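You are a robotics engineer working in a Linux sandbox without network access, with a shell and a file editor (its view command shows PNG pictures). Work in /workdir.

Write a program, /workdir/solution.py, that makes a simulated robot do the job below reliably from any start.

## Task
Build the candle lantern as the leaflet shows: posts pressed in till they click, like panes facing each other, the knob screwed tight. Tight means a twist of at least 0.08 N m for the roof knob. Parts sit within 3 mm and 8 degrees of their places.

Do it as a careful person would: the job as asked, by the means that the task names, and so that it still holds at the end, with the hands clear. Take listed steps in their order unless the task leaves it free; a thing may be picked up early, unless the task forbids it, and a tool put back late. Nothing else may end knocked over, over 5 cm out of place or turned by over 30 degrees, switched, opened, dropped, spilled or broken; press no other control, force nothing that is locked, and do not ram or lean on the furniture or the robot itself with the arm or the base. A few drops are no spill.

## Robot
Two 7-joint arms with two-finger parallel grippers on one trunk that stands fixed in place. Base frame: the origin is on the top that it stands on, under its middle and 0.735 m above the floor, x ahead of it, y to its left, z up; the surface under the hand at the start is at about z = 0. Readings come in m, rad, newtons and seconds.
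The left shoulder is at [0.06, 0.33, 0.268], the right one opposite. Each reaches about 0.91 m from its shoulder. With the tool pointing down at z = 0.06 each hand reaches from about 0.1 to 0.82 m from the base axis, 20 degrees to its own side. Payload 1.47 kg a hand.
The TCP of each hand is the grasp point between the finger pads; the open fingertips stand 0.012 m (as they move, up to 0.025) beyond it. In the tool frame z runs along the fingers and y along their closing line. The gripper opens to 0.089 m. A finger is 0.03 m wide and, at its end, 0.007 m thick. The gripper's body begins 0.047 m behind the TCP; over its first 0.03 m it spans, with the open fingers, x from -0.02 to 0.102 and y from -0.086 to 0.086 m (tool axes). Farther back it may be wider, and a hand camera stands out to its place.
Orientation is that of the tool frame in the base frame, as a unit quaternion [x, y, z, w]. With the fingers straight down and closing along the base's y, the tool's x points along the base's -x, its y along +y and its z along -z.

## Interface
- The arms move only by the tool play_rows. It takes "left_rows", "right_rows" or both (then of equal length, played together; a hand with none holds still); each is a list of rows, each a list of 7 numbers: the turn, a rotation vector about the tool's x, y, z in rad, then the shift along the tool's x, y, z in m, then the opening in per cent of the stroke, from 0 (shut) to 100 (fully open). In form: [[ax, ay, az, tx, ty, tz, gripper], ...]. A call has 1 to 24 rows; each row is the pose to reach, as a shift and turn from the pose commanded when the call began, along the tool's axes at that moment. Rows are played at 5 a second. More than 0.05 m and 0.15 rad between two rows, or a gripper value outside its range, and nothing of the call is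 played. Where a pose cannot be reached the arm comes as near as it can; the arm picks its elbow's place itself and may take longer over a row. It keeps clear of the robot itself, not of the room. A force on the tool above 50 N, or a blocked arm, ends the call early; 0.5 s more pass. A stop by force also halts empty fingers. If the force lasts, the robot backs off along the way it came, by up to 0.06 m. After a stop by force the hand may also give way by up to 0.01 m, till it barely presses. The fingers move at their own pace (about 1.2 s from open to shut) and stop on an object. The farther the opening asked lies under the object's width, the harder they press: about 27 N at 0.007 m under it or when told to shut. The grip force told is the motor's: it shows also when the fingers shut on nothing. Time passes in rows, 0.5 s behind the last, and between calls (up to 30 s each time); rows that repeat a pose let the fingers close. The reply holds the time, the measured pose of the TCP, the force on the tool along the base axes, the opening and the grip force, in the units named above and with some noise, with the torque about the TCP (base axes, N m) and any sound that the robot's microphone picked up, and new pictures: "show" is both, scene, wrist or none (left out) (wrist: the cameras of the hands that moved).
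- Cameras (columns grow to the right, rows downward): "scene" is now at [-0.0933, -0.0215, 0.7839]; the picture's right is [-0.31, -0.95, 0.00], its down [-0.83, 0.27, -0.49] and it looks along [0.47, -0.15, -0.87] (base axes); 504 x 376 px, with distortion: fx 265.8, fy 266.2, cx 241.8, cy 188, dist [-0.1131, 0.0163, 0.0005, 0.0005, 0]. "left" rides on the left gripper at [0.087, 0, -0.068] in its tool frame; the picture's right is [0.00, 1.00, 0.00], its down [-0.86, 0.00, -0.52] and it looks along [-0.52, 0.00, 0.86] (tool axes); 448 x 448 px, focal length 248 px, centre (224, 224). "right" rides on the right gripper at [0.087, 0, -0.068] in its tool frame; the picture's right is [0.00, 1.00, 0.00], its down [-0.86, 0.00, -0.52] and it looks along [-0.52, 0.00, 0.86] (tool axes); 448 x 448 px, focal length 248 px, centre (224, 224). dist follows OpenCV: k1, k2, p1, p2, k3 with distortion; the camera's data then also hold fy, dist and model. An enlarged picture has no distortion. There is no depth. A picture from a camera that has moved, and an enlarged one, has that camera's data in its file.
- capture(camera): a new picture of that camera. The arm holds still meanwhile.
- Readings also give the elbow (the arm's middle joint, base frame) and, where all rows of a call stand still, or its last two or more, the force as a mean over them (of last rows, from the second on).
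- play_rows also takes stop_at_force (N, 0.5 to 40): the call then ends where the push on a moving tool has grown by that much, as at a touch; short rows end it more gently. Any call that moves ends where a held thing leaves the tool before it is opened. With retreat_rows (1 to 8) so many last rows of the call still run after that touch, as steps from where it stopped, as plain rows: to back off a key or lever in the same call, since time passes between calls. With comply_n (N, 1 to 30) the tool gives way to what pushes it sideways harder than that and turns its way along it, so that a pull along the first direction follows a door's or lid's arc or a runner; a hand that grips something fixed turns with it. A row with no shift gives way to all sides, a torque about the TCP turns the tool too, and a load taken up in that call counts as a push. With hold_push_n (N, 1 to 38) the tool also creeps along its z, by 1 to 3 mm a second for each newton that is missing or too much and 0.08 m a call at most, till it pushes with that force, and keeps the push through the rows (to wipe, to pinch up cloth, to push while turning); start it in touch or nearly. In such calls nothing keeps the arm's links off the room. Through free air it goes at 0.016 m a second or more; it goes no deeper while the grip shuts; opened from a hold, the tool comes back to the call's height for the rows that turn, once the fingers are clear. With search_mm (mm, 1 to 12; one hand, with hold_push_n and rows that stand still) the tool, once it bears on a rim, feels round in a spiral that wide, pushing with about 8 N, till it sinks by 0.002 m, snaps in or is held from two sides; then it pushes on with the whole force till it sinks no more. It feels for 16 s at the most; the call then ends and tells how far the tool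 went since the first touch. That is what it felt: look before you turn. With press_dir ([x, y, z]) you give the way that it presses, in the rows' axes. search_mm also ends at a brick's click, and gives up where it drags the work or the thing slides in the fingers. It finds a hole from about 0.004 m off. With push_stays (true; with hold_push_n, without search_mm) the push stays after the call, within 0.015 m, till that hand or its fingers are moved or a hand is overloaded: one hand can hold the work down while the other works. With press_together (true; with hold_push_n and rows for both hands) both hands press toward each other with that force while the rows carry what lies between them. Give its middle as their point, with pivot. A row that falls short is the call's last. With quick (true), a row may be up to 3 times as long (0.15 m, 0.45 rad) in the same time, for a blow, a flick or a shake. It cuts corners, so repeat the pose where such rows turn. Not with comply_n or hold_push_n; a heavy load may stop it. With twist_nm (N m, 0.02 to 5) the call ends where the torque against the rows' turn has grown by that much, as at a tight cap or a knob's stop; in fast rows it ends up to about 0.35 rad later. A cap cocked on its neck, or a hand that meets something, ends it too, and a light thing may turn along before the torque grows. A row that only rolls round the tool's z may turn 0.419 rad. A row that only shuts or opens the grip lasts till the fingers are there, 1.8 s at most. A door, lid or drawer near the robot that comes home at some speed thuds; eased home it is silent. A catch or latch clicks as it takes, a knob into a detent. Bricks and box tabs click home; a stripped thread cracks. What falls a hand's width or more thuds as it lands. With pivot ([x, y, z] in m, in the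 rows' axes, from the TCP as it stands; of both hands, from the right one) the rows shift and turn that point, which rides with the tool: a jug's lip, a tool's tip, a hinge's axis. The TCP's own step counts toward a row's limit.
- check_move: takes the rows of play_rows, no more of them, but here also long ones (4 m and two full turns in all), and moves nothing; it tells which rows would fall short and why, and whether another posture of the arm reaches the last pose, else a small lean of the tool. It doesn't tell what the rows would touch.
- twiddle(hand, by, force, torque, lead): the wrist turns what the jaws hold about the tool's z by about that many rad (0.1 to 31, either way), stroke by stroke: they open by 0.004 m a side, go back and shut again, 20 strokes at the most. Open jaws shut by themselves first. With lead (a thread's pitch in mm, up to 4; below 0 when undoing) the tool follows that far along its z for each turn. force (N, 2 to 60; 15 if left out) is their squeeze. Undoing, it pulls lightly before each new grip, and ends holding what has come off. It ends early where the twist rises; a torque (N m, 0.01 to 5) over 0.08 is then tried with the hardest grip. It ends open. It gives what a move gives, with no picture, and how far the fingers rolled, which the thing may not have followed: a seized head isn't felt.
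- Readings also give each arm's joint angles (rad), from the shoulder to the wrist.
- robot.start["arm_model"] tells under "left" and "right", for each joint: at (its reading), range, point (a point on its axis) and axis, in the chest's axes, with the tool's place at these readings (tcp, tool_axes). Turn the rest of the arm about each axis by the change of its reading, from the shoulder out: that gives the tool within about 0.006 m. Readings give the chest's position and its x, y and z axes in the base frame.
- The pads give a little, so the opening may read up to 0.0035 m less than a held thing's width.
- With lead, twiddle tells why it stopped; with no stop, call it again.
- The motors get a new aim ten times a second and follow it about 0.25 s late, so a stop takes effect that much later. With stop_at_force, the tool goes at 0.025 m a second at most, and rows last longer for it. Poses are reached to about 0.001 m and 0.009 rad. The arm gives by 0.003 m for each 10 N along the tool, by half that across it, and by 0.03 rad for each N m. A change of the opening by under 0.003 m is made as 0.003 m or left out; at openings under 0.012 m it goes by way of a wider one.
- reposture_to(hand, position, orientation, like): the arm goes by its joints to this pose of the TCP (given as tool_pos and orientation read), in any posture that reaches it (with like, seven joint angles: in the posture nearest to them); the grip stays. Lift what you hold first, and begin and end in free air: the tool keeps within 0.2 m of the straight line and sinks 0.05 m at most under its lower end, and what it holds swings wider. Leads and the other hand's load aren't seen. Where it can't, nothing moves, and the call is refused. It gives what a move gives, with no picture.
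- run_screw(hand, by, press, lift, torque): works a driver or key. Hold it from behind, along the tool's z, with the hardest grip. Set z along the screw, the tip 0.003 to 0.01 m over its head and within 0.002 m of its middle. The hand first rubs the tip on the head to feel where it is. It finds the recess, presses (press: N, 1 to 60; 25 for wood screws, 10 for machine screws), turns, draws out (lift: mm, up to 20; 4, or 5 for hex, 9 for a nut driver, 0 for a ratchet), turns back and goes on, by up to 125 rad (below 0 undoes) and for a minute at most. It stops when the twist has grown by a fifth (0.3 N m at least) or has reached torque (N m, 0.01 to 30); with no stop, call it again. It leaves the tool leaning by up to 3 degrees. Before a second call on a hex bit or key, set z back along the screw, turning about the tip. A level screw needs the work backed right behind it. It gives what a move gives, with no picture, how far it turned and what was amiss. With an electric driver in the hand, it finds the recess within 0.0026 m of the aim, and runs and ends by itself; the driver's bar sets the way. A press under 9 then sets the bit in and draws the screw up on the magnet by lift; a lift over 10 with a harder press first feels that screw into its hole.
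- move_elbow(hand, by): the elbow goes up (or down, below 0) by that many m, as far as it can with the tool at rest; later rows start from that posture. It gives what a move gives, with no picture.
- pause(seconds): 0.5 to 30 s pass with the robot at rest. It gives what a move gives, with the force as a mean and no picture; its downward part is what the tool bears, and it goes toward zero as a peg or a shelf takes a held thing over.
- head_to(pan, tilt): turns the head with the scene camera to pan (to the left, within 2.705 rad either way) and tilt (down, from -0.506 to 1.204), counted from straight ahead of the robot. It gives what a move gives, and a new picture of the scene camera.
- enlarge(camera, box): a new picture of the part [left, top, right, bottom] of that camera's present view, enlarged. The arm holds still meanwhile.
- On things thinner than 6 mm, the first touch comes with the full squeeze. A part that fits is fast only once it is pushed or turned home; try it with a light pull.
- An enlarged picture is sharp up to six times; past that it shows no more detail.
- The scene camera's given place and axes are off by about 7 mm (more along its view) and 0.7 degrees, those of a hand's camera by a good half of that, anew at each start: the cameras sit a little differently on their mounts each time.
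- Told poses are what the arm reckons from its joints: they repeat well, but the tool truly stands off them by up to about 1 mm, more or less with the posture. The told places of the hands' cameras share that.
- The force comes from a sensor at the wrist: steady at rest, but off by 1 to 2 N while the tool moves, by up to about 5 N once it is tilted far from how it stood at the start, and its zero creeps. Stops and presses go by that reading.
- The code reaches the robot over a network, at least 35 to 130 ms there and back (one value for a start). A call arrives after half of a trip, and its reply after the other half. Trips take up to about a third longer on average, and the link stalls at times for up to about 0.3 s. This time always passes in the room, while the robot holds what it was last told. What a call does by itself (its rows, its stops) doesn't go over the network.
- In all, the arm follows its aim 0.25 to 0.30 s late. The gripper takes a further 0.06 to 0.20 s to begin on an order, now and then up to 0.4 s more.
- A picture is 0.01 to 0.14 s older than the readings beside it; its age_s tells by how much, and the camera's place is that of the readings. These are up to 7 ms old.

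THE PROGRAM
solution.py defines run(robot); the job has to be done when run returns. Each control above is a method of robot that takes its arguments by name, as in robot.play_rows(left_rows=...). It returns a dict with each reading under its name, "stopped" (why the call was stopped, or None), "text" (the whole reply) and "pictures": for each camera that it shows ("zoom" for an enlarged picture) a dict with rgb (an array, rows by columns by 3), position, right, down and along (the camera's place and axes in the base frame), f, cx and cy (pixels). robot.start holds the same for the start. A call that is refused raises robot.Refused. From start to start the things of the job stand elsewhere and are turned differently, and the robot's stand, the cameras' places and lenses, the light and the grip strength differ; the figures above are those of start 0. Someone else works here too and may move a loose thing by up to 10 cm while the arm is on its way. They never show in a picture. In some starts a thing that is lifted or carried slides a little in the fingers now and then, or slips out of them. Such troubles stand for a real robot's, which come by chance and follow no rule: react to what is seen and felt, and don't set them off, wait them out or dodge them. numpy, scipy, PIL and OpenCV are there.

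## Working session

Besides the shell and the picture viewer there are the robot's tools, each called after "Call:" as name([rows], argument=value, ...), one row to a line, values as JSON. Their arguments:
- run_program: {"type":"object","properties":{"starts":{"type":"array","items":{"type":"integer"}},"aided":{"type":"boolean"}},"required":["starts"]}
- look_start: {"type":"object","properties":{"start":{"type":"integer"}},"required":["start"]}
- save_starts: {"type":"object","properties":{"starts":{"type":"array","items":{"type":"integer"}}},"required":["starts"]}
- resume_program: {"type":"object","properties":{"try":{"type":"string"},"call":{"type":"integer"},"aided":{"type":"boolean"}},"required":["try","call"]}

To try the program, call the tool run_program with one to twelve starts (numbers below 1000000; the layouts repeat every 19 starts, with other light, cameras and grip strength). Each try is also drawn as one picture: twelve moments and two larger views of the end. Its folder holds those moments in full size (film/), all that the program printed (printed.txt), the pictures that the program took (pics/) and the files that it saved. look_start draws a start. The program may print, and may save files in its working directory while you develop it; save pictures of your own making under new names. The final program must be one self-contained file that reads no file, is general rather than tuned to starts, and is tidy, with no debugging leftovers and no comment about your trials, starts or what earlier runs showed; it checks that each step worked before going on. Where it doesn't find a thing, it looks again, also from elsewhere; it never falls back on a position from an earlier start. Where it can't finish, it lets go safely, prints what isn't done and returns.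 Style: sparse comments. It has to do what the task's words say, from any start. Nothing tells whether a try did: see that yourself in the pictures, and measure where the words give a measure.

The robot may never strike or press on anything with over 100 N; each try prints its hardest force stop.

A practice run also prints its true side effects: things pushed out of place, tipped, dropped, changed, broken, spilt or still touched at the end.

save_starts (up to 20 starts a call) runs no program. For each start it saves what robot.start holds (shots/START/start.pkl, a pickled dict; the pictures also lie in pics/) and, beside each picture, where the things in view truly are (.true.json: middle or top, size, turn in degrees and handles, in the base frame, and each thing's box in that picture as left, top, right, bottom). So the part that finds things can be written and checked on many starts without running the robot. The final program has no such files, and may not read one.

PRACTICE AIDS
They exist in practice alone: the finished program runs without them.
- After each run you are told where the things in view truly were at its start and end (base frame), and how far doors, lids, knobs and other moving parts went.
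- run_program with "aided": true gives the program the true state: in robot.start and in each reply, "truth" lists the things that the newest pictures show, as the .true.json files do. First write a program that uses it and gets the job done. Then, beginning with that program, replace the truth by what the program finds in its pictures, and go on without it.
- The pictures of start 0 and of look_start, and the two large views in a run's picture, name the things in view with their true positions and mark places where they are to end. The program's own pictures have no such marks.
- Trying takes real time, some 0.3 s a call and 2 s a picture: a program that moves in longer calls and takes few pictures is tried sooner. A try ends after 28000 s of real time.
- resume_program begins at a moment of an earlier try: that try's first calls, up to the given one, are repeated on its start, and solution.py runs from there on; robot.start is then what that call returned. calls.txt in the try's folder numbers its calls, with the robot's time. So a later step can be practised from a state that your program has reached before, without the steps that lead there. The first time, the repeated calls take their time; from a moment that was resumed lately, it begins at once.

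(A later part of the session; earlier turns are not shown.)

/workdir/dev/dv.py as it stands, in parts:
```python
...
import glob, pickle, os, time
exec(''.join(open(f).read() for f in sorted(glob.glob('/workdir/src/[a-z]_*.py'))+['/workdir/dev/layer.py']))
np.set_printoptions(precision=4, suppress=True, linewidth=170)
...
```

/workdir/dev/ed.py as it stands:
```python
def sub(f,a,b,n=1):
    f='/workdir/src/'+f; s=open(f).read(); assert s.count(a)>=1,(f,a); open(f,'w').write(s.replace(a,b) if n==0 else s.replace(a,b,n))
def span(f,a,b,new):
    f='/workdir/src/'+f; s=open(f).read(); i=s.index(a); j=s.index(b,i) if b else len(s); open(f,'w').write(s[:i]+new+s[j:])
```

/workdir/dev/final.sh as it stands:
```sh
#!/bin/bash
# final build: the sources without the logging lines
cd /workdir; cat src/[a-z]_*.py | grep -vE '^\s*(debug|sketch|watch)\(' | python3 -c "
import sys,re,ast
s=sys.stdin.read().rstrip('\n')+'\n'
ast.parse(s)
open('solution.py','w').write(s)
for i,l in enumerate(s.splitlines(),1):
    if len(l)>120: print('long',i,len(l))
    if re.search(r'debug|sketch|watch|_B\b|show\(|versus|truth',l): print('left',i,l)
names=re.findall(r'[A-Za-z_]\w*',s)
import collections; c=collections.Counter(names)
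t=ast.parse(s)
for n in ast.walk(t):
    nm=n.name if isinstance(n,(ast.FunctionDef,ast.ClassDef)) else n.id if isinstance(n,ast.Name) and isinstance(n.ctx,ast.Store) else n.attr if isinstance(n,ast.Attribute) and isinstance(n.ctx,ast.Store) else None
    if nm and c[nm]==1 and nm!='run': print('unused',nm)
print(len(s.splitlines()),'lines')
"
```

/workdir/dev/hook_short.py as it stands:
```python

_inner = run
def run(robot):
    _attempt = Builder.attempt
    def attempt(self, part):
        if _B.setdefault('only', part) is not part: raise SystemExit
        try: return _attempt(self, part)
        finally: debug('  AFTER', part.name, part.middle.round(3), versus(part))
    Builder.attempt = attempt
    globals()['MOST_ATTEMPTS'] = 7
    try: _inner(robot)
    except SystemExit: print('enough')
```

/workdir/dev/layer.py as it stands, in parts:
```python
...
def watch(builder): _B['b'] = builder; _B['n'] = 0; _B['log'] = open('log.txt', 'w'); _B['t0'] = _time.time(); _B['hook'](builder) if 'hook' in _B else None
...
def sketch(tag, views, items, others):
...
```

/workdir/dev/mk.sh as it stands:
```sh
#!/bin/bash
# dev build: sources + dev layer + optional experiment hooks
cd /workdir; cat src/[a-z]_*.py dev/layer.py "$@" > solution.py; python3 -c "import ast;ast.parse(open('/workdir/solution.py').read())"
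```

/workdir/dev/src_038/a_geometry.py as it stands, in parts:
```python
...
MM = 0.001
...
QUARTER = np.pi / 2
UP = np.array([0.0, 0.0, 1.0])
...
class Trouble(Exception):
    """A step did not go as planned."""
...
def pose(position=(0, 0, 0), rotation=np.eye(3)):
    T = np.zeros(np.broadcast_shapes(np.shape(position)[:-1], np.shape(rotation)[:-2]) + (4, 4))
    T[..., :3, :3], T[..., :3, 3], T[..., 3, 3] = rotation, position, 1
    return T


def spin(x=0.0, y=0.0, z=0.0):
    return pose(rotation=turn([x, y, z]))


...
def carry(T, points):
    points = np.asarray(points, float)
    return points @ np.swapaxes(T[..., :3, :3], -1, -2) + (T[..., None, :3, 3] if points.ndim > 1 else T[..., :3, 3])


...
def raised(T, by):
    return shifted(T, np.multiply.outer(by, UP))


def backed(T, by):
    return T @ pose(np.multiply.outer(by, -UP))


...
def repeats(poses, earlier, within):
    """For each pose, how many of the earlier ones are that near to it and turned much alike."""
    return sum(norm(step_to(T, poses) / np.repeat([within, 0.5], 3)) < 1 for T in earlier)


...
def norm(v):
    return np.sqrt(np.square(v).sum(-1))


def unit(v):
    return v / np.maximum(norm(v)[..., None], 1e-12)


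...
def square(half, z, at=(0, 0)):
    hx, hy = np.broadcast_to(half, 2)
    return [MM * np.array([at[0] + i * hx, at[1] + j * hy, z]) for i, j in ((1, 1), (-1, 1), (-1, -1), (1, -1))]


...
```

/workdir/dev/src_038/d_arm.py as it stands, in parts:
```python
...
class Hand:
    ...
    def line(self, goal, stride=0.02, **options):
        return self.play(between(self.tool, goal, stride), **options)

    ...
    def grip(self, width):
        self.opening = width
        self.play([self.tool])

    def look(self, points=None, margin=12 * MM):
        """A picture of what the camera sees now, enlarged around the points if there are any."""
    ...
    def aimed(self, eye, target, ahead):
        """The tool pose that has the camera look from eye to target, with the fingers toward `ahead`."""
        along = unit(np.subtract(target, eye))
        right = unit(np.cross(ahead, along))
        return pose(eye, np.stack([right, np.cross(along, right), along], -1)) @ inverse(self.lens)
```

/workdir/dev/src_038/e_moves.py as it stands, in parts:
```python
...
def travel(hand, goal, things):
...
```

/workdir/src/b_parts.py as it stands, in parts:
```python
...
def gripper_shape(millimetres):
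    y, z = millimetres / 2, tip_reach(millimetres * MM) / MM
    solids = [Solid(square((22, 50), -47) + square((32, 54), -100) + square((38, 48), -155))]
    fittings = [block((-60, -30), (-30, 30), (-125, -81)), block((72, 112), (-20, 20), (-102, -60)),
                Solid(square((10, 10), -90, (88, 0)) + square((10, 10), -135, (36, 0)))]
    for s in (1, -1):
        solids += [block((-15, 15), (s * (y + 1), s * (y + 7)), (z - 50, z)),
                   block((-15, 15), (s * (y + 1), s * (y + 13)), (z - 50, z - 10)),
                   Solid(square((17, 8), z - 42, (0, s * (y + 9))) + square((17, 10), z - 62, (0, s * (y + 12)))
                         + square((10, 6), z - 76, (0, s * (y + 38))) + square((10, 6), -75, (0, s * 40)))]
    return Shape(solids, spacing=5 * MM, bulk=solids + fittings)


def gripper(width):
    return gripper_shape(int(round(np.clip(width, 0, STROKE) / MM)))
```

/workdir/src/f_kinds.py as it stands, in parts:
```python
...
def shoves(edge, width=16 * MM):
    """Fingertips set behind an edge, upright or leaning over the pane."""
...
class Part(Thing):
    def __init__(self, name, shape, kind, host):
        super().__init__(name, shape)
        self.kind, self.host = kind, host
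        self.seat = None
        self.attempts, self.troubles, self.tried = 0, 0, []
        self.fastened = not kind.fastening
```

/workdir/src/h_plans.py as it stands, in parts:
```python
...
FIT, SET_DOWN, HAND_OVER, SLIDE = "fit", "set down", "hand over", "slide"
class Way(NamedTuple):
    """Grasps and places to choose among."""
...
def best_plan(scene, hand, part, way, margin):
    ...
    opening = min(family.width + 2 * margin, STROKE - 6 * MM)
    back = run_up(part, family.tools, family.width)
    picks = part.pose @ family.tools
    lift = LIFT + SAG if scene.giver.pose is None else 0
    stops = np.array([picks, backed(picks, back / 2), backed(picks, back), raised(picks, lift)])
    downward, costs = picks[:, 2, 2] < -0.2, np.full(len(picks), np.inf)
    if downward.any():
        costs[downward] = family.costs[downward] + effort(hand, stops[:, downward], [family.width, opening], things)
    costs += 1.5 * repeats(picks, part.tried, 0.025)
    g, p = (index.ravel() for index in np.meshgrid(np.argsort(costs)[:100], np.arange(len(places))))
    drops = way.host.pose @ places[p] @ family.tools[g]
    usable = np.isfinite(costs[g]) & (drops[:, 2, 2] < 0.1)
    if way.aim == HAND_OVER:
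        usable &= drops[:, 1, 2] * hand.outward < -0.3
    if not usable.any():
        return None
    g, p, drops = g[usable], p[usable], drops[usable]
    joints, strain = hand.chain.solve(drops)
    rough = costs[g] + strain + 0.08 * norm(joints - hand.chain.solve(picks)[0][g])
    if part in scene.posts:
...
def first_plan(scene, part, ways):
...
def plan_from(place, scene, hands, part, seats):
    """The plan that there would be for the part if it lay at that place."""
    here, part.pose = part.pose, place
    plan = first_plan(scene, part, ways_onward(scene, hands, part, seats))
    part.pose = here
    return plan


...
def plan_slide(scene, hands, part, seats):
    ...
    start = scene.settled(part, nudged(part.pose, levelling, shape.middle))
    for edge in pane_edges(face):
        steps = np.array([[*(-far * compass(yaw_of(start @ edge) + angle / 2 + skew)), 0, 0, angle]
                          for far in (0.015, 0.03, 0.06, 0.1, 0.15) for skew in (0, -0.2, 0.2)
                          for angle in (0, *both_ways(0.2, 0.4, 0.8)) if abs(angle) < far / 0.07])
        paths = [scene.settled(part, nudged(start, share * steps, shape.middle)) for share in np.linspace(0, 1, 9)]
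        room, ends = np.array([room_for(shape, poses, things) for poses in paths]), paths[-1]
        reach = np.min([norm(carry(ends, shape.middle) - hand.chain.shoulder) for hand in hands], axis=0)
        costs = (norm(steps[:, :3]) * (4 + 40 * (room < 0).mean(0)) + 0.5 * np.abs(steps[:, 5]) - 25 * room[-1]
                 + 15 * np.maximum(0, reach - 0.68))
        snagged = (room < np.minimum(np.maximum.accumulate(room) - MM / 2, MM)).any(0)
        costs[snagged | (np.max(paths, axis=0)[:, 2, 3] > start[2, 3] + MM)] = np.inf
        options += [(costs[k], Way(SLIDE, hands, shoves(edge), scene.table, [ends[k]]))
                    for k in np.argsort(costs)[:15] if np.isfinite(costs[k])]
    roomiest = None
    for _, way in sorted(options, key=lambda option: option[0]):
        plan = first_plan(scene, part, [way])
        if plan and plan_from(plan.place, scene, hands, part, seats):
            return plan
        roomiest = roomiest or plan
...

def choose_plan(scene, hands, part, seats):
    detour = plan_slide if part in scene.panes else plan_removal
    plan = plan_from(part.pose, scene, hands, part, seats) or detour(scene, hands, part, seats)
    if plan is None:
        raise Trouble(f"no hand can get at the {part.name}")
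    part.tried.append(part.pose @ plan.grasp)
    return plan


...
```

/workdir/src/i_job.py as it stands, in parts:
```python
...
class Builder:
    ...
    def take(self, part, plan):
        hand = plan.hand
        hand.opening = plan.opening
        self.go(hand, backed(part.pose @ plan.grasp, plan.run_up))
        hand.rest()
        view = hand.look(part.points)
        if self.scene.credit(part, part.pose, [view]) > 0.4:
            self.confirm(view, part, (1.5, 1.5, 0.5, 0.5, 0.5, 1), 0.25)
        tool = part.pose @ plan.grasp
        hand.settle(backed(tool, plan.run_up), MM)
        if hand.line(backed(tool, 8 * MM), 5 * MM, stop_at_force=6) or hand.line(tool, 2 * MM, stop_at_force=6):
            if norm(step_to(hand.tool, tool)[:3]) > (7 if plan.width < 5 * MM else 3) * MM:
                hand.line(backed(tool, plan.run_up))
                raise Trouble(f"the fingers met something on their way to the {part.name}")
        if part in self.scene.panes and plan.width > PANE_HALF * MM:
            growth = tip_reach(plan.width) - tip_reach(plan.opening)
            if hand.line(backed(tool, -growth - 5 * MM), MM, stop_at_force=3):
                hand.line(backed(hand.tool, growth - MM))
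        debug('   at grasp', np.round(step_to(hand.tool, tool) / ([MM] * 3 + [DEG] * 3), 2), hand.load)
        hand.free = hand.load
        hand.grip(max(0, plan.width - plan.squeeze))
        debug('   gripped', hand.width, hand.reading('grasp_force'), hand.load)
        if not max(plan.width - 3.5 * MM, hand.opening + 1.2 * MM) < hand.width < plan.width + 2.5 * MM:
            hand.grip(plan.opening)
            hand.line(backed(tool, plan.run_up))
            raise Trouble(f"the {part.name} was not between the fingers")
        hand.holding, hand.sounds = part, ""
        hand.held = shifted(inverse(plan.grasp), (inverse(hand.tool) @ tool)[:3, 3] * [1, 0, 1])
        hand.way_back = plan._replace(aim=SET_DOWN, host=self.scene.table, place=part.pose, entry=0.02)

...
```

```bash
cd /workdir; d=$(ls -d runs/*_start243 | tail -1); grep -E "touch|slid \[|found|TROUBLE|plan .*pane|gripped" $d/log.txt | cut -c1-170; cd dev; OMP_NUM_THREADS=1 python3 res.py 038_start248 k031; cd ..; dev/mk.sh dev/hook_resume.py dev/hook_short.py
```

```text
1686   10    found white pane p [706.  -62.5  21.3] rv [ 51.9 -81.4 -62.7] support 0.68 TRUE off [ 0.  -0.5  0.3] tilt 90
1686   12   plan white pane left cost 11.13 STAGE slide p [ -8.   28.8 -11.4] rv [107.2  -0.    0. ] -> table p [691.  -63.4  10.5] rv [ 65.3 -75.2 -75.2]
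1699   21    touch False rise -6.5 [ 0.3 -0.4  0.3  0.   0.   0. ] [ 0.26  0.05 -5.91  0.29  0.12  0.3 ]
1704   31    slid [-1.13  0.09  1.03  0.27  0.07 -0.08] [ 1.7 -0.5  2.4  0.2  0.  -0. ]
1716   43    found white pane p [692.4 -60.4  21.5] rv [ 52.5 -80.3 -61.2] support 0.71 TRUE off [-0.8 -0.9  0.6] tilt 90
1748   69    found white pane p [692.4 -60.4  21.5] rv [ 52.5 -80.5 -61.2] support 0.58 TRUE off [-0.8 -0.9  0.5] tilt 90
1748   74   plan white pane right cost 12.29 STAGE slide p [-48.4  28.8  49.5] rv [ -17.8 -118.   118. ] -> table p [687.8 -74.7  10.5] rv [ 66.1 -74.  -74. ]
1766   85    touch True rise -0.6 [ 0.2 -0.2  1.   0.   0.1  0. ] [ 0.46  0.11 -0.38 -0.02 -0.   -0.08]
1771   94    slid [-0.37  0.07  1.24 -0.17 -0.08  0.14] [ 0.3  0.2  0.2 -0.1  0.1  0. ]
1782  103    found white pane p [690.7 -70.3  24. ] rv [ 49.2 -81.7 -58. ] support 0.74 TRUE off [-0.5  0.1  1. ] tilt 90
1809  121    found white pane p [690.6 -70.9  23.7] rv [ 49.7 -81.4 -58.5] support 0.58 TRUE off [-0.6 -0.5  0.9] tilt 90
1809  122   plan white pane right cost 9.05 STAGE hand over p [46. -0. 13.] rv [-127.3    0.   127.3] -> table p [420. -40. 250.] rv [-35.2 -35.2 -84.9]
1838  142 TROUBLE the fingers met something on their way to the white pane
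1855  156    found white pane p [690.5 -70.6  23.6] rv [ 49.6 -81.4 -58.4] support 0.70 TRUE off [-0.7 -0.2  0.8] tilt 90
1855  156   plan white pane right cost 8.38 STAGE hand over p [46.  0. 13.] rv [ -0. -90.  -0.] -> table p [420. -40. 250.] rv [-35.2 -35.2 -84.9]
1880  172 TROUBLE the fingers met something on their way to the white pane
1900  188    found white pane p [690.8 -70.8  23.7] rv [ 49.4 -81.5 -58.5] support 0.76 TRUE off [-0.4 -0.2  0.9] tilt 90
1900  188   plan white pane right cost 9.52 STAGE hand over p [46. -0.  3.] rv [-127.3    0.   127.3] -> table p [420. -40. 250.] rv [-35.2 -35.2 -84.9]
1916  200 TROUBLE the fingers met something on their way to the white pane
1960  233    found roof p [199.2 -82.2  10.6] rv [0.1 0.2 0.2] support 0.61 TRUE off [-0.7 -2.2  1.6] tilt 0
1960  236    found knob p [ 323.6 -133.1   10.3] rv [ -2.3   2.9 -10.3] support 0.50 TRUE off [-0.5 -2.5  0.8] tilt 0
1960  241    found white pane p [690.3 -70.7  24.7] rv [ 50.3 -81.8 -58.8] support 0.61 TRUE off [-0.9 -0.1  1.3] tilt 90
1960  244    found white pane p [690.2 -70.7  24.8] rv [ 50.1 -81.9 -58.6] support 0.62 TRUE off [-1.  -0.1  1.5] tilt 90
1960  246    found white pane p [690.3 -70.6  24.7] rv [ 50.5 -81.7 -58.9] support 0.61 TRUE off [-0.9 -0.1  1.4] tilt 90
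1987  265    found white pane p [690.6 -71.   23.8] rv [ 49.6 -81.6 -58.4] support 0.62 TRUE off [-0.6 -0.5  0.8] tilt 90
1987  266   plan white pane right cost 10.64 STAGE hand over p [46.  0. 13.] rv [ -0. -90.  -0.] -> table p [420. -40. 250.] rv [-35.2 -35.2 -84.9]
2010  281 TROUBLE the fingers met something on their way to the white pane
2027  294    found white pane p [690.7 -70.5  23.9] rv [ 49.2 -81.6 -58.1] support 0.88 TRUE off [-0.5 -0.1  1.1] tilt 90
2027  295   plan white pane right cost 10.57 STAGE hand over p [45.8 -0.   5. ] rv [-137.7    0.   116. ] -> table p [420. -40. 250.] rv [-35.2 -35.2 -84.9]
2043  305 TROUBLE the fingers met something on their way to the white pane
{'right': array([-0.0003,  0.0001,  0.0003]), 'left': array([ 0.0003, -0.0001, -0.0006])}
```

Call:
resume_program(try="038_start248", call=401, aided=true)

```text
start 248: the program ran to its end; ended at 1406 s after 194 calls; force stops 0; side effects: none; picture: runs/041_start248/film.png
truly, at the start (base frame, m): red candle middle [0.207, 0.115, 0.018], turned -81.0 degrees; orange lantern pane middle [0.62, -0.092, 0.059], turned 0.0 degrees; orange lantern pane middle [0.735, 0.038, 0.059], turned 0.0 degrees; white lantern pane middle [0.735, -0.092, 0.059], turned 0.0 degrees; white lantern pane middle [0.62, 0.038, 0.059], turned 0.0 degrees; lantern roof middle [0.2, -0.08, 0.035], turned 0.0 degrees; lantern post middle [0.16, 0.055, 0.071], turned 0.0 degrees; lantern post middle [0.22, 0.055, 0.071], turned 0.0 degrees; lantern post middle [0.28, 0.055, 0.071], turned 0.0 degrees; lantern post middle [0.34, 0.055, 0.071], turned 0.0 degrees; roof knob middle [0.359, 0.186, 0.016], turned -4.0 degrees; lantern base middle [0.46, -0.03, 0.022], turned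 0.0 degrees; green work board middle [0.46, -0.02, 0.014], turned 0.0 degrees; lantern leaflet middle [0.751, 0.265, 0.133], turned 1.0 degrees
truly, at the end (base frame, m): red candle middle [0.459, -0.031, 0.038], turned 179.0 degrees; orange lantern pane middle [0.55, 0.054, 0.021], turned -175.0 degrees; orange lantern pane middle [0.78, 0.062, 0.022], turned 46.0 degrees; white lantern pane middle [0.735, -0.092, 0.059], turned 0.0 degrees; white lantern pane middle [0.631, 0.043, 0.058], turned 0.0 degrees; lantern roof middle [0.2, -0.08, 0.035], turned 0.0 degrees; lantern post middle [0.417, -0.072, 0.077], turned -91.0 degrees; lantern post middle [0.501, -0.073, 0.077], turned -90.0 degrees; lantern post middle [0.502, 0.011, 0.077], turned -1.0 degrees; lantern post middle [0.418, 0.012, 0.077], turned 0.0 degrees; roof knob middle [0.359, 0.186, 0.016], turned -4.0 degrees
Stopped: the orange pane could not be fitted.
Not done: orange pane, orange pane, white pane, white pane, roof, knob.
```

```bash
cd /workdir; d=$(ls -d runs/*_start248 | tail -1); grep -E "touch|slid \[|found|TROUBLE|plan .*pane|gripped" $d/log.txt | cut -c1-170; dev/final.sh
```

```text
 845   10    found orange pane p [555.1  50.3  19.9] rv [90.4 -1.6 21.5] support 0.67 TRUE off [ 1.  -1.   0.1] tilt 90
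 845   57   plan orange pane left cost 8.11 STAGE slide p [54.4 26.2 57.5] rv [ 71.4 -67.9  71.4] -> table p [540.1  50.   10.5] rv [89.6 10.  10. ]
 890   87    touch False rise -6.8 [-0.2  0.  -0.1  0.  -0.   0. ] [-0.38  0.33 -6.1   0.28  0.3  -0.26]
 895   94    slid [-1.74  1.05 -4.48  0.51  0.54 -0.27] [ 2.2 -0.1  7.4 -0.   0.1 -0. ]
 912  112    found orange pane p [586.9  24.9  10.6] rv [ 61.3 -45.9 -62.5] support 0.48 TRUE off [-14.2   8.2   3.9] tilt 90
 944  139    found orange pane p [542.5  49.9  21.9] rv [85.6 26.9 -0.9] support 0.61 TRUE off [ 0.9 -0.4  0.1] tilt 90
 964  156    found orange pane p [571.2 -44.7  22. ] rv [  -0.9 -112.5 -107.3] support 0.56 TRUE off [ 0.8 -0.3 -0.1] tilt 90
 964  201   plan orange pane right cost 8.64 STAGE slide p [  0.   26.2 -17.4] rv [ 71.4  71.4 -67.9] -> table p [569.8 -29.7  10.5] rv [  17.6 -118.1 -118.1]
1010  232    touch False rise -6.7 [ 0.   0.1 -0.1 -0.   0.  -0. ] [ 0.18  0.22 -6.02  0.07 -0.29 -0.05]
1015  237    slid [ 1.06 -0.46  1.03 -0.06 -0.11  0.06] [ 0.   0.1 -0.3 -0.   0.  -0.1]
1027  251    found orange pane p [566.9 -32.3  21.4] rv [  -4.4 -114.9 -111.3] support 0.74 TRUE off [ 0.6 -0.9  0.3] tilt 90
1052  273    found orange pane p [566.8 -32.3  21.1] rv [  -4.4 -114.8 -111.5] support 0.56 TRUE off [ 0.6 -0.9  0.2] tilt 90
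1052  309   plan orange pane right cost 7.59 STAGE slide p [  0.   26.2 -17.4] rv [   0.   130.4 -124.1] -> table p [566.7 -17.3  10.5] rv [  12.7 -121.  -121. ]
1097  335    touch False rise -7.0 [ 0.5 -0.1  0.   0.   0.1 -0. ] [-0.43 -0.28 -6.3  -0.08 -0.09  0.18]
1101  340    slid [-0.61 -0.32 -0.57 -0.47  0.24  0.35] [ 0.6 -1.7  2.9  0.1  0.  -0.1]
1114  351    found orange pane p [543.7  77.6  21.2] rv [87.2 21.4 -4.2] support 0.78 TRUE off [0.3 0.  0.3] tilt 90
1145  375    found orange pane p [543.7  77.6  21.1] rv [87.5 21.5 -4.3] support 0.59 TRUE off [0.2 0.  0.1] tilt 90
1145  382   plan orange pane left cost 11.00 STAGE slide p [  8.   26.2 116.4] rv [ 67.2 -67.2  70.6] -> table p [543.8  92.6  10.5] rv [89.7  8.7  8.7]
1167  395    touch False rise -6.7 [-0.2  0.   0.   0.  -0.  -0. ] [ 0.64 -0.07 -6.03 -0.27 -0.01 -0.12]
1172  400    slid [ 0.38 -0.07  0.22 -0.07 -0.29 -0.22] [-0.1  0.3 -0.2 -0.  -0.  -0. ]
1193  416    found orange pane p [543.   89.7  20.9] rv [87.7 20.6 -4.6] support 0.64 TRUE off [ 0.8 -0.1 -0.2] tilt 90
1221  436    found orange pane p [543.   89.7  20.9] rv [87.3 20.8 -4.7] support 0.60 TRUE off [0.9 0.  0.1] tilt 90
1221  441   plan orange pane left cost 7.91 STAGE slide p [ -8.   26.2 -17.4] rv [92.9 -0.   0. ] -> table p [548.6  75.8  10.5] rv [89.7  8.1  8.1]
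1256  464    touch False rise -6.6 [ 0.  -0.1  0.   0.   0.   0. ] [-0.24 -0.37 -5.91  0.36 -0.07 -0.38]
1261  469    slid [-0.71 -0.36  1.22 -0.36 -0.01  0.27] [ 0.2  0.2  0.  -0.   0.   0. ]
1276  481    found orange pane p [563.4 -21.   21.4] rv [  -5.3 -115.3 -111.7] support 0.68 TRUE off [ 0.8 -0.4  0.3] tilt 90
1298  498    found orange pane p [562.8 -21.2  21.1] rv [  -5.9 -115.  -111.9] support 0.55 TRUE off [ 0.4 -0.5  0.1] tilt 90
1298  505   plan orange pane left cost 8.96 STAGE slide p [  0.   26.2 -17.4] rv [   0.   130.4 -124.1] -> table p [562.9  -6.2  10.5] rv [  11.6 -121.6 -121.6]
1325  525    touch False rise -7.7 [-0.1  0.1 -0.1 -0.  -0.   0. ] [-0.27  0.13 -6.98  0.27 -0.02  0.27]
1330  532    slid [ 0.01  1.17 -1.48  0.45  0.24  0.2 ] [ 1.4 -2.2  3.1  0.   0.   0. ]
1342  543    found orange pane p [543.8  89.7  21. ] rv [88.  19.5 -6.1] support 0.58 TRUE off [ 0.2 -0.2 -0. ] tilt 90
1358  557    found orange pane p [544.2  89.3  20.9] rv [87.7 19.5 -6.1] support 0.55 TRUE off [ 0.7 -0.6  0.1] tilt 90
1358  563   plan orange pane left cost 9.70 STAGE slide p [ -8.   26.2 116.4] rv [   0.   124.1 -130.4] -> table p [545.  104.3  10.5] rv [89.8  6.8  6.8]
1386  581    touch False rise -5.9 [ 0.  -0.2  0.   0.   0.   0. ] [ 0.34 -0.05 -5.22 -0.23 -0.05 -0.18]
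1390  585    slid [-1.06  2.97 -4.38  0.07  0.72  0.34] [ 0.3 -3.   6.7  0.2  0.   0. ]
1815 lines
```

```bash
cd /workdir/dev && cat > /tmp/e.py <<'EOF'
import sys; sys.path.insert(0,'/workdir/dev')
from ed import *
sub('h_plans.py',"costs[snagged | (np.max(paths, axis=0)[:, 2, 3] > start[2, 3] + MM)] = np.inf","costs[snagged | (room[-1] < 0) | (np.max(paths, axis=0)[:, 2, 3] > start[2, 3] + MM)] = np.inf")
sub('h_plans.py',"""    costs += 1.5 * repeats(picks, part.tried, 0.025)
""","""    costs += 1.5 * repeats(picks, part.tried, 0.025)
    if way.aim != FIT:
        costs += np.where(repeats(picks, part.barred, 0.025), np.inf, 0)
""")
sub('f_kinds.py',"self.attempts, self.troubles, self.tried = 0, 0, []","self.attempts, self.troubles = 0, 0\n        self.tried, self.barred = [], []  # tool poses: all that were chosen, and those with something in the way")
sub('i_job.py',"""                hand.line(backed(tool, plan.run_up))
                raise Trouble(f"the fingers met""","""                hand.line(backed(tool, plan.run_up))
                part.barred.append(tool)
                raise Trouble(f"the fingers met""")
EOF
python3 /tmp/e.py; cat > hook_grip.py <<'EOF'

def run(robot):
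    b = Builder(robot); watch(b); L, R = b.hands; b.unseen = []
    R.line(pose((0.42, -0.15, 0.33)) @ spin(z=-QUARTER) @ spin(y=np.pi), 0.03)
    L.line(raised(L.tool, 0.08), 0.03)
    target = carry(R.tool, (0, 0, -0.045))
    travel(L, L.aimed(target + (0, 0.3, 0.0), target, -UP * 1.0 + (0, 0.01, 0)) if 0 else pose((0.42, 0.12, 0.3)) @ spin(z=QUARTER) @ spin(y=np.pi) @ spin(y=0), [b.scene.table]) if 0 else None
    for ahead in (UP, -UP):
        try: travel(L, L.aimed(target + (0, 0.3, 0.04), target, ahead), [b.scene.table]); break
        except Trouble as e: print(e)
    for w in (0.0887, 0.05, 0.023, 0.005):
        R.grip(w); v = L.look(carry(R.tool, gripper(0.088).points), 0.0)
        sketch('grip', [v], [(gripper(R.width), R.tool)], [])
EOF
cd ..; dev/mk.sh dev/hook_grip.py
```

```text
(no output)
```

Call:
run_program(starts=[248], aided=true)

```text
start 248: the program ran to its end; ended at 24 s after 14 calls; force stops 0; side effects: none; picture: runs/042_start248/film.png
truly, at the start (base frame, m): red candle middle [0.207, 0.115, 0.018], turned -81.0 degrees; orange lantern pane middle [0.62, -0.092, 0.059], turned 0.0 degrees; orange lantern pane middle [0.735, 0.038, 0.059], turned 0.0 degrees; white lantern pane middle [0.735, -0.092, 0.059], turned 0.0 degrees; white lantern pane middle [0.62, 0.038, 0.059], turned 0.0 degrees; lantern roof middle [0.2, -0.08, 0.035], turned 0.0 degrees; lantern post middle [0.16, 0.055, 0.071], turned 0.0 degrees; lantern post middle [0.22, 0.055, 0.071], turned 0.0 degrees; lantern post middle [0.28, 0.055, 0.071], turned 0.0 degrees; lantern post middle [0.34, 0.055, 0.071], turned 0.0 degrees; roof knob middle [0.359, 0.186, 0.016], turned -4.0 degrees; lantern base middle [0.46, -0.03,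 0.022], turned 0.0 degrees; green work board middle [0.46, -0.02, 0.014], turned 0.0 degrees; lantern leaflet middle [0.751, 0.265, 0.133], turned 1.0 degrees
truly, at the end (base frame, m): red candle middle [0.207, 0.115, 0.018], turned -81.0 degrees; orange lantern pane middle [0.62, -0.092, 0.059], turned 0.0 degrees; orange lantern pane middle [0.735, 0.038, 0.059], turned 0.0 degrees; white lantern pane middle [0.735, -0.092, 0.059], turned 0.0 degrees; white lantern pane middle [0.62, 0.038, 0.059], turned 0.0 degrees; lantern roof middle [0.2, -0.08, 0.035], turned 0.0 degrees; lantern post middle [0.16, 0.055, 0.071], turned 0.0 degrees; lantern post middle [0.22, 0.055, 0.071], turned 0.0 degrees; lantern post middle [0.28, 0.055, 0.071], turned 0.0 degrees; lantern post middle [0.34, 0.055, 0.071], turned 0.0 degrees; roof knob middle [0.359, 0.186, 0.016], turned -4.0 degrees; lantern base middle [0.46, -0.03, 0.022], turned 0.0 degrees; green work board middle [0.46, -0.02, 0.014], turned 0.0 degrees
```

```bash
cd /workdir; dev/final.sh; d=$(ls -d runs/*_start248 | tail -1); python3 -c "
import cv2,glob,numpy as np
I=[cv2.resize(cv2.imread(f),None,fx=1.3,fy=1.3) for f in sorted(glob.glob('$d/k*.jpg'))]
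cv2.imwrite('v/a.png',np.vstack([np.hstack(I[:2]),np.hstack(I[2:])]))"
```

```text
1819 lines
```

View /workdir/v/a.png

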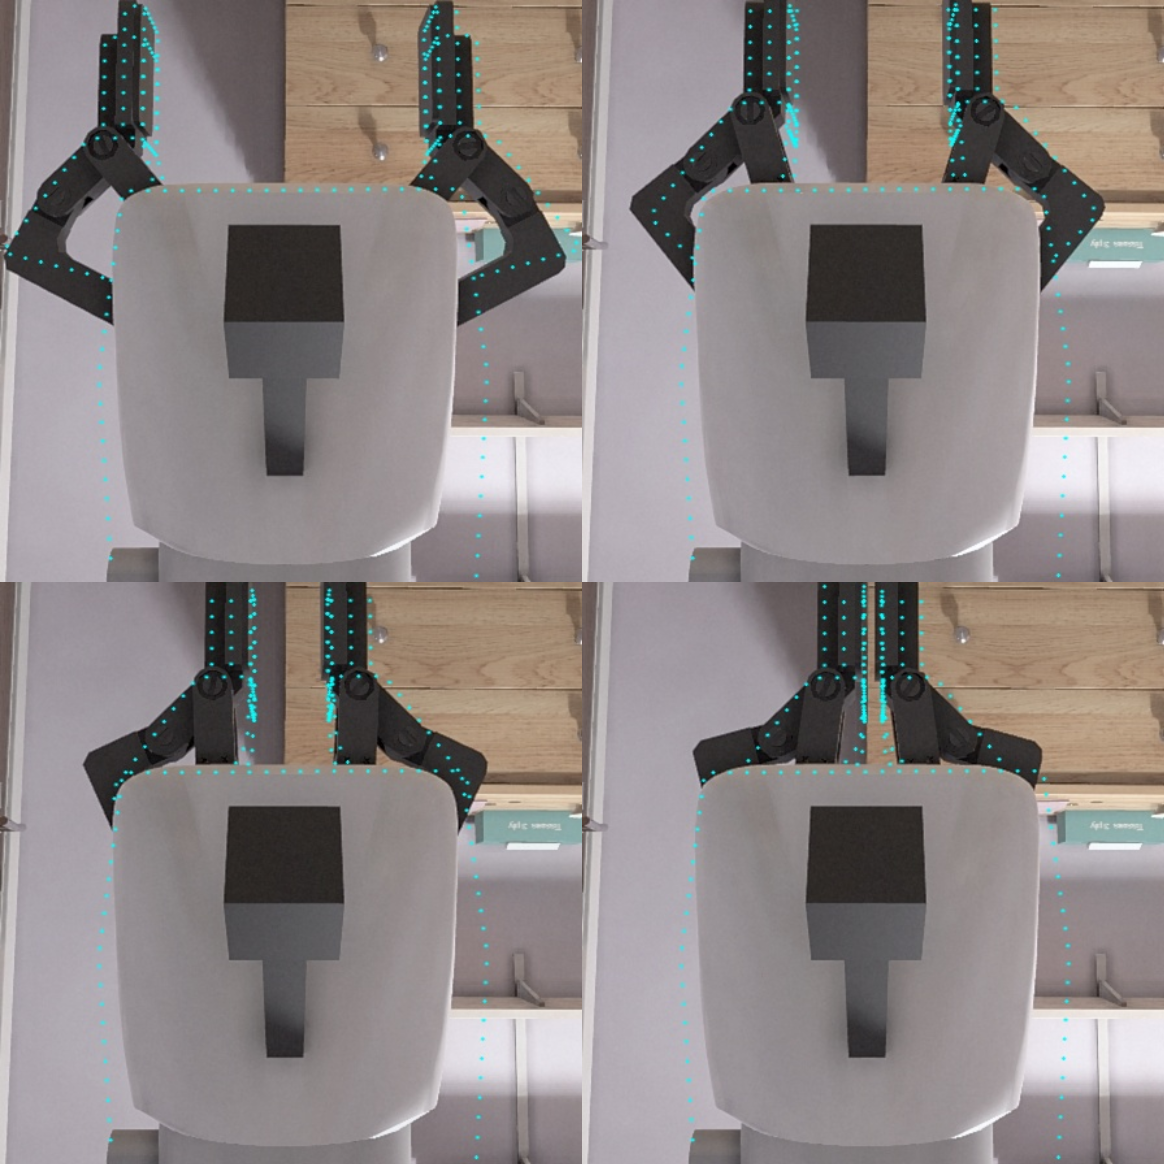

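```bash
cd /workdir/dev && cat > /tmp/e.py <<'EOF'
import sys; sys.path.insert(0,'/workdir/dev')
from ed import *
sub('b_parts.py',"""                         + square((10, 6), z - 76, (0, s * (y + 38))) + square((10, 6), -75, (0, s * 40)))]""",
"""                         + square((10, 6), -39 - y * y / 70, (0, s * (46.5 + 0.8 * y)))
                         + square((10, 6), -88, (0, s * 44)))]""")
EOF
python3 /tmp/e.py; export OMP_NUM_THREADS=1; O="orange pane"; W="white pane"; timeout 550 python3 t44.py "038_start248,k028,$O" "038_start248,k031,$O" "038_start248,k035,$O" "038_start243,k026,$O" "038_start243,k062,$W" "038_start243,k070,$W" "033_start231,k033,$O" "033_start235,k027,$O" 2>&1 | cut -c1-330
```

```text
038_start248 k028 orange pane [0.788 0.041 0.023] NONE 6 s
038_start248 k031 orange pane [0.566 0.002 0.02 ] NONE 11 s
038_start248 k035 orange pane [0.552 0.042 0.021] NONE 22 s
038_start243 k026 orange pane [0.754 0.015 0.023] NONE 9 s
038_start243 k062 white pane [ 0.657 -0.056  0.021] > slide left 10.5 lean 23 [ 0.601 -0.036  0.011] tilt 90 > hand over right 7.0 lean 0 [ 0.42  -0.005  0.285] tilt 45 w 74 slant 0 taker 14 s
038_start243 k070 white pane [ 0.638 -0.065  0.024] NONE 17 s
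033_start231 k033 orange pane [ 0.654 -0.021  0.011] > slide right 11.1 lean 2 [ 0.714 -0.025  0.011] tilt 90 > hand over right 7.8 lean 0 [ 0.42  -0.005  0.285] tilt 45 w 74 slant 0 taker 13 s
033_start235 k027 orange pane [0.769 0.099 0.011] > slide left 11.4 lean 33 [0.669 0.099 0.011] tilt 90 > hand over left 6.9 lean 0 [0.42  0.005 0.285] tilt 45 w 74 slant 0 taker 2 s
```

```bash
cd /workdir/dev && cat > /tmp/e.py <<'EOF'
import sys; sys.path.insert(0,'/workdir/dev')
from ed import *
span('h_plans.py',"        costs = (norm(steps[:, :3]) * (4 + 40","def choose_plan","""        costs = (4 * norm(steps[:, :3]) + 0.5 * np.abs(steps[:, 5]) + 2 * (room < 0).mean(0) - 25 * room[-1]
                 - 2 * unit(steps[:, :3]) @ normal + 15 * np.maximum(0, reach - 0.68))
        snagged = (room < np.minimum(np.maximum.accumulate(room) - MM / 2, MM)).any(0)
        costs[snagged | (np.max(paths, axis=0)[:, 2, 3] > start[2, 3] + MM)] = np.inf
        options += [(costs[k], room[-1, k] > 0, Way(SLIDE, hands, shoves(edge), scene.table, [ends[k]]))
                    for k in np.argsort(costs)[:20] if np.isfinite(costs[k])]
    roomiest = None
    for _, clear, way in sorted(options, key=lambda option: option[0]):
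        plan = first_plan(scene, part, [way]) if clear or not roomiest else None
        if plan and clear and plan_from(plan.place, scene, hands, part, seats):
            return plan
        roomiest = roomiest or plan
    return roomiest


""")
EOF
python3 /tmp/e.py; export OMP_NUM_THREADS=1; O="orange pane"; W="white pane"; timeout 570 python3 t44.py "038_start248,k028,$O" "038_start248,k031,$O" "038_start248,k035,$O" "038_start243,k026,$O" "038_start243,k062,$W" "038_start243,k070,$W" "033_start231,k033,$O" "033_start235,k027,$O" 2>&1 | cut -c1-330; python3 res.py 038_start243 k062; cd ..; dev/mk.sh dev/hook_resume.py dev/hook_short.py
```

```text
038_start248 k028 orange pane [0.788 0.041 0.023] > slide left 13.8 lean 35 [0.765 0.059 0.011] tilt 89 > slide left 12.3 lean 34 [0.736 0.068 0.011] tilt 89 > slide left 13.5 lean 17 [0.727 0.056 0.011] tilt 89 > hand over left 7.5 lean 0 [0.42  0.005 0.285] tilt 45 w 74 slant 0 taker 30 s
038_start248 k031 orange pane [0.566 0.002 0.02 ] > slide right 7.3 lean 18 [ 0.551 -0.001  0.011] tilt 90 > slide left 13.9 lean 2 [0.551 0.014 0.011] tilt 90 > slide right 14.7 lean 17 [0.539 0.113 0.011] tilt 90 > hand over left 6.1 lean 0 [0.42  0.005 0.285] tilt 45 w 74 slant 0 taker 32 s
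038_start248 k035 orange pane [0.552 0.042 0.021] > slide left 7.0 lean 16 [0.557 0.028 0.011] tilt 90 > hand over left 7.9 lean 0 [0.42  0.005 0.285] tilt 45 w 74 slant 0 taker 32 s
038_start243 k026 orange pane [0.754 0.015 0.023] > slide right 8.3 lean 39 [0.725 0.006 0.011] tilt 90 > slide left 12.0 lean 34 [0.721 0.021 0.011] tilt 90 > slide left 16.5 lean 17 [0.718 0.05  0.011] tilt 90 > slide left 11.0 lean 2 [0.716 0.035 0.011] tilt 90 39 s
038_start243 k062 white pane [ 0.657 -0.056  0.021] > slide left 10.5 lean 23 [ 0.601 -0.036  0.011] tilt 90 > hand over right 7.0 lean 0 [ 0.42  -0.005  0.285] tilt 45 w 74 slant 0 taker 23 s
038_start243 k070 white pane [ 0.638 -0.065  0.024] > slide right 8.3 lean 39 [ 0.624 -0.06   0.011] tilt 90 > slide left 11.7 lean 17 [ 0.609 -0.061  0.011] tilt 90 > hand over right 7.3 lean 0 [ 0.42  -0.005  0.285] tilt 45 w 74 slant 0 taker 75 s
033_start231 k033 orange pane [ 0.654 -0.021  0.011] > slide right 11.1 lean 2 [ 0.714 -0.025  0.011] tilt 90 > hand over right 7.8 lean 0 [ 0.42  -0.005  0.285] tilt 45 w 74 slant 0 taker 15 s
033_start235 k027 orange pane [0.769 0.099 0.011] > slide left 11.4 lean 33 [0.669 0.099 0.011] tilt 90 > hand over left 6.9 lean 0 [0.42  0.005 0.285] tilt 45 w 74 slant 0 taker 3 s
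{'left': array([-0.0001, -0.0001,  0.0005]), 'right': array([0.0001, 0.0001, 0.0007])}
```

Call:
resume_program(try="038_start243", call=864, aided=true)

```text
start 243: the program ran to its end; ended at 1905 s after 113 calls; force stops 0; side effects: none; picture: runs/043_start243/film.png
truly, at the start (base frame, m): red candle middle [0.539, 0.121, 0.018], turned -87.0 degrees; orange lantern pane middle [0.62, -0.092, 0.059], turned 0.0 degrees; orange lantern pane middle [0.735, 0.038, 0.059], turned 0.0 degrees; white lantern pane middle [0.735, -0.092, 0.059], turned 0.0 degrees; white lantern pane middle [0.62, 0.038, 0.059], turned 0.0 degrees; lantern roof middle [0.2, -0.08, 0.035], turned 0.0 degrees; lantern post middle [0.16, 0.055, 0.071], turned 0.0 degrees; lantern post middle [0.22, 0.055, 0.071], turned 0.0 degrees; lantern post middle [0.28, 0.055, 0.071], turned 0.0 degrees; lantern post middle [0.34, 0.055, 0.071], turned 0.0 degrees; roof knob middle [0.325, -0.13, 0.025], turned 0.0 degrees; lantern base middle [0.46, -0.03, 0.022], turned 0.0 degrees; green work board middle [0.46, -0.02, 0.014], turned 0.0 degrees
truly, at the end (base frame, m): red candle middle [0.459, -0.031, 0.038], turned -106.0 degrees; orange lantern pane middle [0.46, -0.073, 0.079], turned 0.0 degrees; orange lantern pane middle [0.459, 0.012, 0.079], turned -180.0 degrees; white lantern pane middle [0.501, -0.03, 0.079], turned -90.0 degrees; white lantern pane middle [0.417, -0.031, 0.079], turned 90.0 degrees; lantern roof middle [0.2, -0.08, 0.035], turned 0.0 degrees; lantern post middle [0.417, 0.011, 0.077], turned 0.0 degrees; lantern post middle [0.418, -0.073, 0.077], turned 1.0 degrees; lantern post middle [0.501, 0.012, 0.077], turned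 1.0 degrees; lantern post middle [0.502, -0.072, 0.077], turned 1.0 degrees; roof knob middle [0.325, -0.13, 0.025], turned 0.0 degrees; lantern base middle [0.46, -0.031, 0.022], turned 0.0 degrees; green work board middle [0.46, -0.02, 0.014], turned 0.0 degrees; teal pyjama shorts middle [0.387, -0.168, -0.099], its own corners (two of the hem, then the upper outer ends) [[0.068, -0.403, -0.096], [0.702, -0.408, -0.096], [0.588, 0.072, -0.096], [0.194, 0.075, -0.091]], the middle of its top edge [0.389, 0.074, -0.1], 100% lying open; pressing board middle [0.387, -0.166, -0.105], turned 0.0 degrees; lantern leaflet middle [0.825, 0.261, 0.133], turned 1.0 degrees
enough
```

```bash
cd /workdir; d=$(ls -d runs/*_start243 | tail -1); grep -E "slid \[|AFTER|TROUBLE|plan .*pane" $d/log.txt | cut -c1-150; cd dev; OMP_NUM_THREADS=1 python3 res.py 038_start248 k031; cd ..; dev/mk.sh dev/hook_resume.py dev/hook_short.py
```

```text
1686   33   plan white pane left cost 10.37 STAGE slide p [  0.   28.8 -11.4] rv [107.2  -0.    0. ] -> table p [649.5 -42.3  10.5] rv [ 65.3 -75.2 -7
1726   69    slid [-0.58 -0.31 -0.37  0.07  0.33 -0.29] [ 1.2  0.6  1.6 -0.1 -0.2 -0. ]
1728   70   AFTER white pane [ 0.601 -0.035  0.011] TRUE off [-12.8   3.6  -9.2] tilt 90
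1766  120   plan white pane right cost 7.89 STAGE slide p [  8.   28.8 -11.4] rv [ 81.7  81.7 -60.3] -> table p [648.3 -33.5  10.5] rv [ 70.7 -67.  -6
1802  145    slid [-0.08  0.24  0.84 -0.14  0.07  0.2 ] [ 0.  -0.5 -0.2  0.  -0.   0. ]
1804  147   AFTER white pane [ 0.599 -0.036  0.011] TRUE off [-3.  -0.1 -0.3] tilt 90
1816  159   plan white pane right cost 7.15 STAGE hand over p [-0.  17.3 80. ] rv [ 69.3  69.3 -69.3] -> table p [420. -40. 250.] rv [ -0.   68.9 166.
1905  296   AFTER white pane [ 0.501 -0.031  0.079] TRUE off [ 0.1 -1.4 -0.1] tilt 0
{'right': array([-0.0003,  0.0001,  0.0003]), 'left': array([ 0.0003, -0.0001, -0.0006])}
```

Call:
resume_program(try="038_start248", call=401, aided=true)

```text
start 248: the program ran to its end; ended at 1154 s after 142 calls; force stops 0; side effects: none; picture: runs/044_start248/film.png
truly, at the start (base frame, m): red candle middle [0.207, 0.115, 0.018], turned -81.0 degrees; orange lantern pane middle [0.62, -0.092, 0.059], turned 0.0 degrees; orange lantern pane middle [0.735, 0.038, 0.059], turned 0.0 degrees; white lantern pane middle [0.735, -0.092, 0.059], turned 0.0 degrees; white lantern pane middle [0.62, 0.038, 0.059], turned 0.0 degrees; lantern roof middle [0.2, -0.08, 0.035], turned 0.0 degrees; lantern post middle [0.16, 0.055, 0.071], turned 0.0 degrees; lantern post middle [0.22, 0.055, 0.071], turned 0.0 degrees; lantern post middle [0.28, 0.055, 0.071], turned 0.0 degrees; lantern post middle [0.34, 0.055, 0.071], turned 0.0 degrees; roof knob middle [0.359, 0.186, 0.016], turned -4.0 degrees; lantern base middle [0.46, -0.03, 0.022], turned 0.0 degrees; green work board middle [0.46, -0.02, 0.014], turned 0.0 degrees; lantern leaflet middle [0.751, 0.265, 0.133], turned 1.0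 degrees
truly, at the end (base frame, m): red candle middle [0.459, -0.031, 0.038], turned 179.0 degrees; orange lantern pane middle [0.501, -0.031, 0.079], turned 90.0 degrees; orange lantern pane middle [0.779, 0.062, 0.023], turned 45.0 degrees; white lantern pane middle [0.735, -0.092, 0.059], turned 0.0 degrees; white lantern pane middle [0.631, 0.043, 0.058], turned 0.0 degrees; lantern roof middle [0.2, -0.08, 0.035], turned 0.0 degrees; lantern post middle [0.418, -0.072, 0.077], turned -90.0 degrees; lantern post middle [0.502, -0.072, 0.077], turned -90.0 degrees; lantern post middle [0.502, 0.012, 0.077], turned 0.0 degrees; lantern post middle [0.418, 0.012, 0.077], turned 0.0 degrees; roof knob middle [0.359, 0.186, 0.016], turned -4.0 degrees; lantern base middle [0.46, -0.03, 0.022], turned 0.0 degrees; green work board middle [0.46, -0.02, 0.014], turned 0.0 degrees; lantern leaflet middle [0.751, 0.265, 0.133], turned 1.0 degrees
Trying again: the orange pane slipped out.
enough
```

```bash
cd /workdir; d=$(ls -d runs/*_start248 | tail -1); grep -E "slid \[|AFTER|TROUBLE|plan .*pane" $d/log.txt | cut -c1-150; dev/final.sh
```

```text
 845   21   plan orange pane left cost 7.46 STAGE slide p [54.4 26.2 57.5] rv [ 71.4 -67.9  71.4] -> table p [540.3  47.1  10.5] rv [89.6 10.  10. ]
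 876   46    slid [-1.57  0.95 -3.88 -0.01  0.07 -0.  ] [1.6 0.6 7.  0.  0.1 0. ]
 877   49   AFTER orange pane [ 0.553 -0.002  0.011] TRUE off [ -2.2  -2.1 -11.5] tilt 86
 922   92   plan orange pane left cost 7.75 STAGE hand over p [-0.  17.3 30. ] rv [ 69.3  69.3 -69.3] -> table p [420.  40. 250.] rv [45.  0. -0.]
 963  137   AFTER orange pane [ 0.428 -0.01   0.286] TRUE off [-32.2  21.  227.7] tilt 85
 963  137 TROUBLE the orange pane slipped out
1088  273   plan orange pane right cost 6.62 final p [-3.5  0.  96.5] rv [  0.  162.8   0. ] -> base p [42.  0. 20.] rv [ 0.  0. 90.]
1154  372   AFTER orange pane [ 0.502 -0.031  0.079] TRUE off [ 0.8 -0.5  0.1] tilt 0
1820 lines
```

```bash
cd /workdir; rm -rf dev/src_045; cp -r src dev/src_045; dev/final.sh; cp solution.py dev/final_045.py; md5sum solution.py; grep -nE "open\(|pickle|import |#" solution.py | cut -c1-150
```

```text
1820 lines
7a2da6193f61c8995c2f7dd95bb2863e  solution.py
2:import functools
3:import itertools
4:from typing import NamedTuple
6:import cv2
7:import numpy as np
8:from scipy.spatial import ConvexHull
9:from scipy.spatial.transform import Rotation
22:# ---------------------------------------------------------------- poses
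118:# ---------------------------------------------------------------- shapes
236:# The kit, in mm; each part's origin is the middle of its underside.
288:# What stands around it.
301:# The gripper, in its tool frame.
329:# ---------------------------------------------------------------- pictures
603:# ---------------------------------------------------------------- the arms
669:        self.offset = np.zeros(3)  # where the tool truly is, less where the arm reckons it to be
769:# ---------------------------------------------------------------- getting about
772:SAG = 25 * MM  # room kept under what is carried, as it may slide in the fingers
890:# ---------------------------------------------------------------- how each part is taken and where it goes
946:    seats: list         # its places, in the frame of what bears it
947:    turns: int          # headings in which it fits a seat
948:    guide: Shape        # what pictures show of the seat's surroundings
949:    entry: float        # height over the seat at which it begins to go in
950:    sunk: float         # height under which it surely is in
951:    upright: Grasps     # grasps to fit it with
952:    fallen: Grasps      # grasps to stand it up with, or to offer it to the other hand
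954:    spare: tuple = ()   # further grasps that only serve to move it
990:        self.tried, self.barred = [], []  # tool poses: all that were chosen, and those with something in the way
994:# ---------------------------------------------------------------- the scene
1159:# ---------------------------------------------------------------- plans
1165:PART_WAY = 45 * MM  # how far out of its seat a pane stays while fingers hold its corner
1176:    places: list        # in the host's frame
1177:    entry: float = 0    # how far over its place the part may first touch
1184:    grasp: np.ndarray   # the tool in the part's frame
1375:# ---------------------------------------------------------------- the job
1390:    # -------- moving
1413:    # -------- looking
1567:    # -------- handling
```

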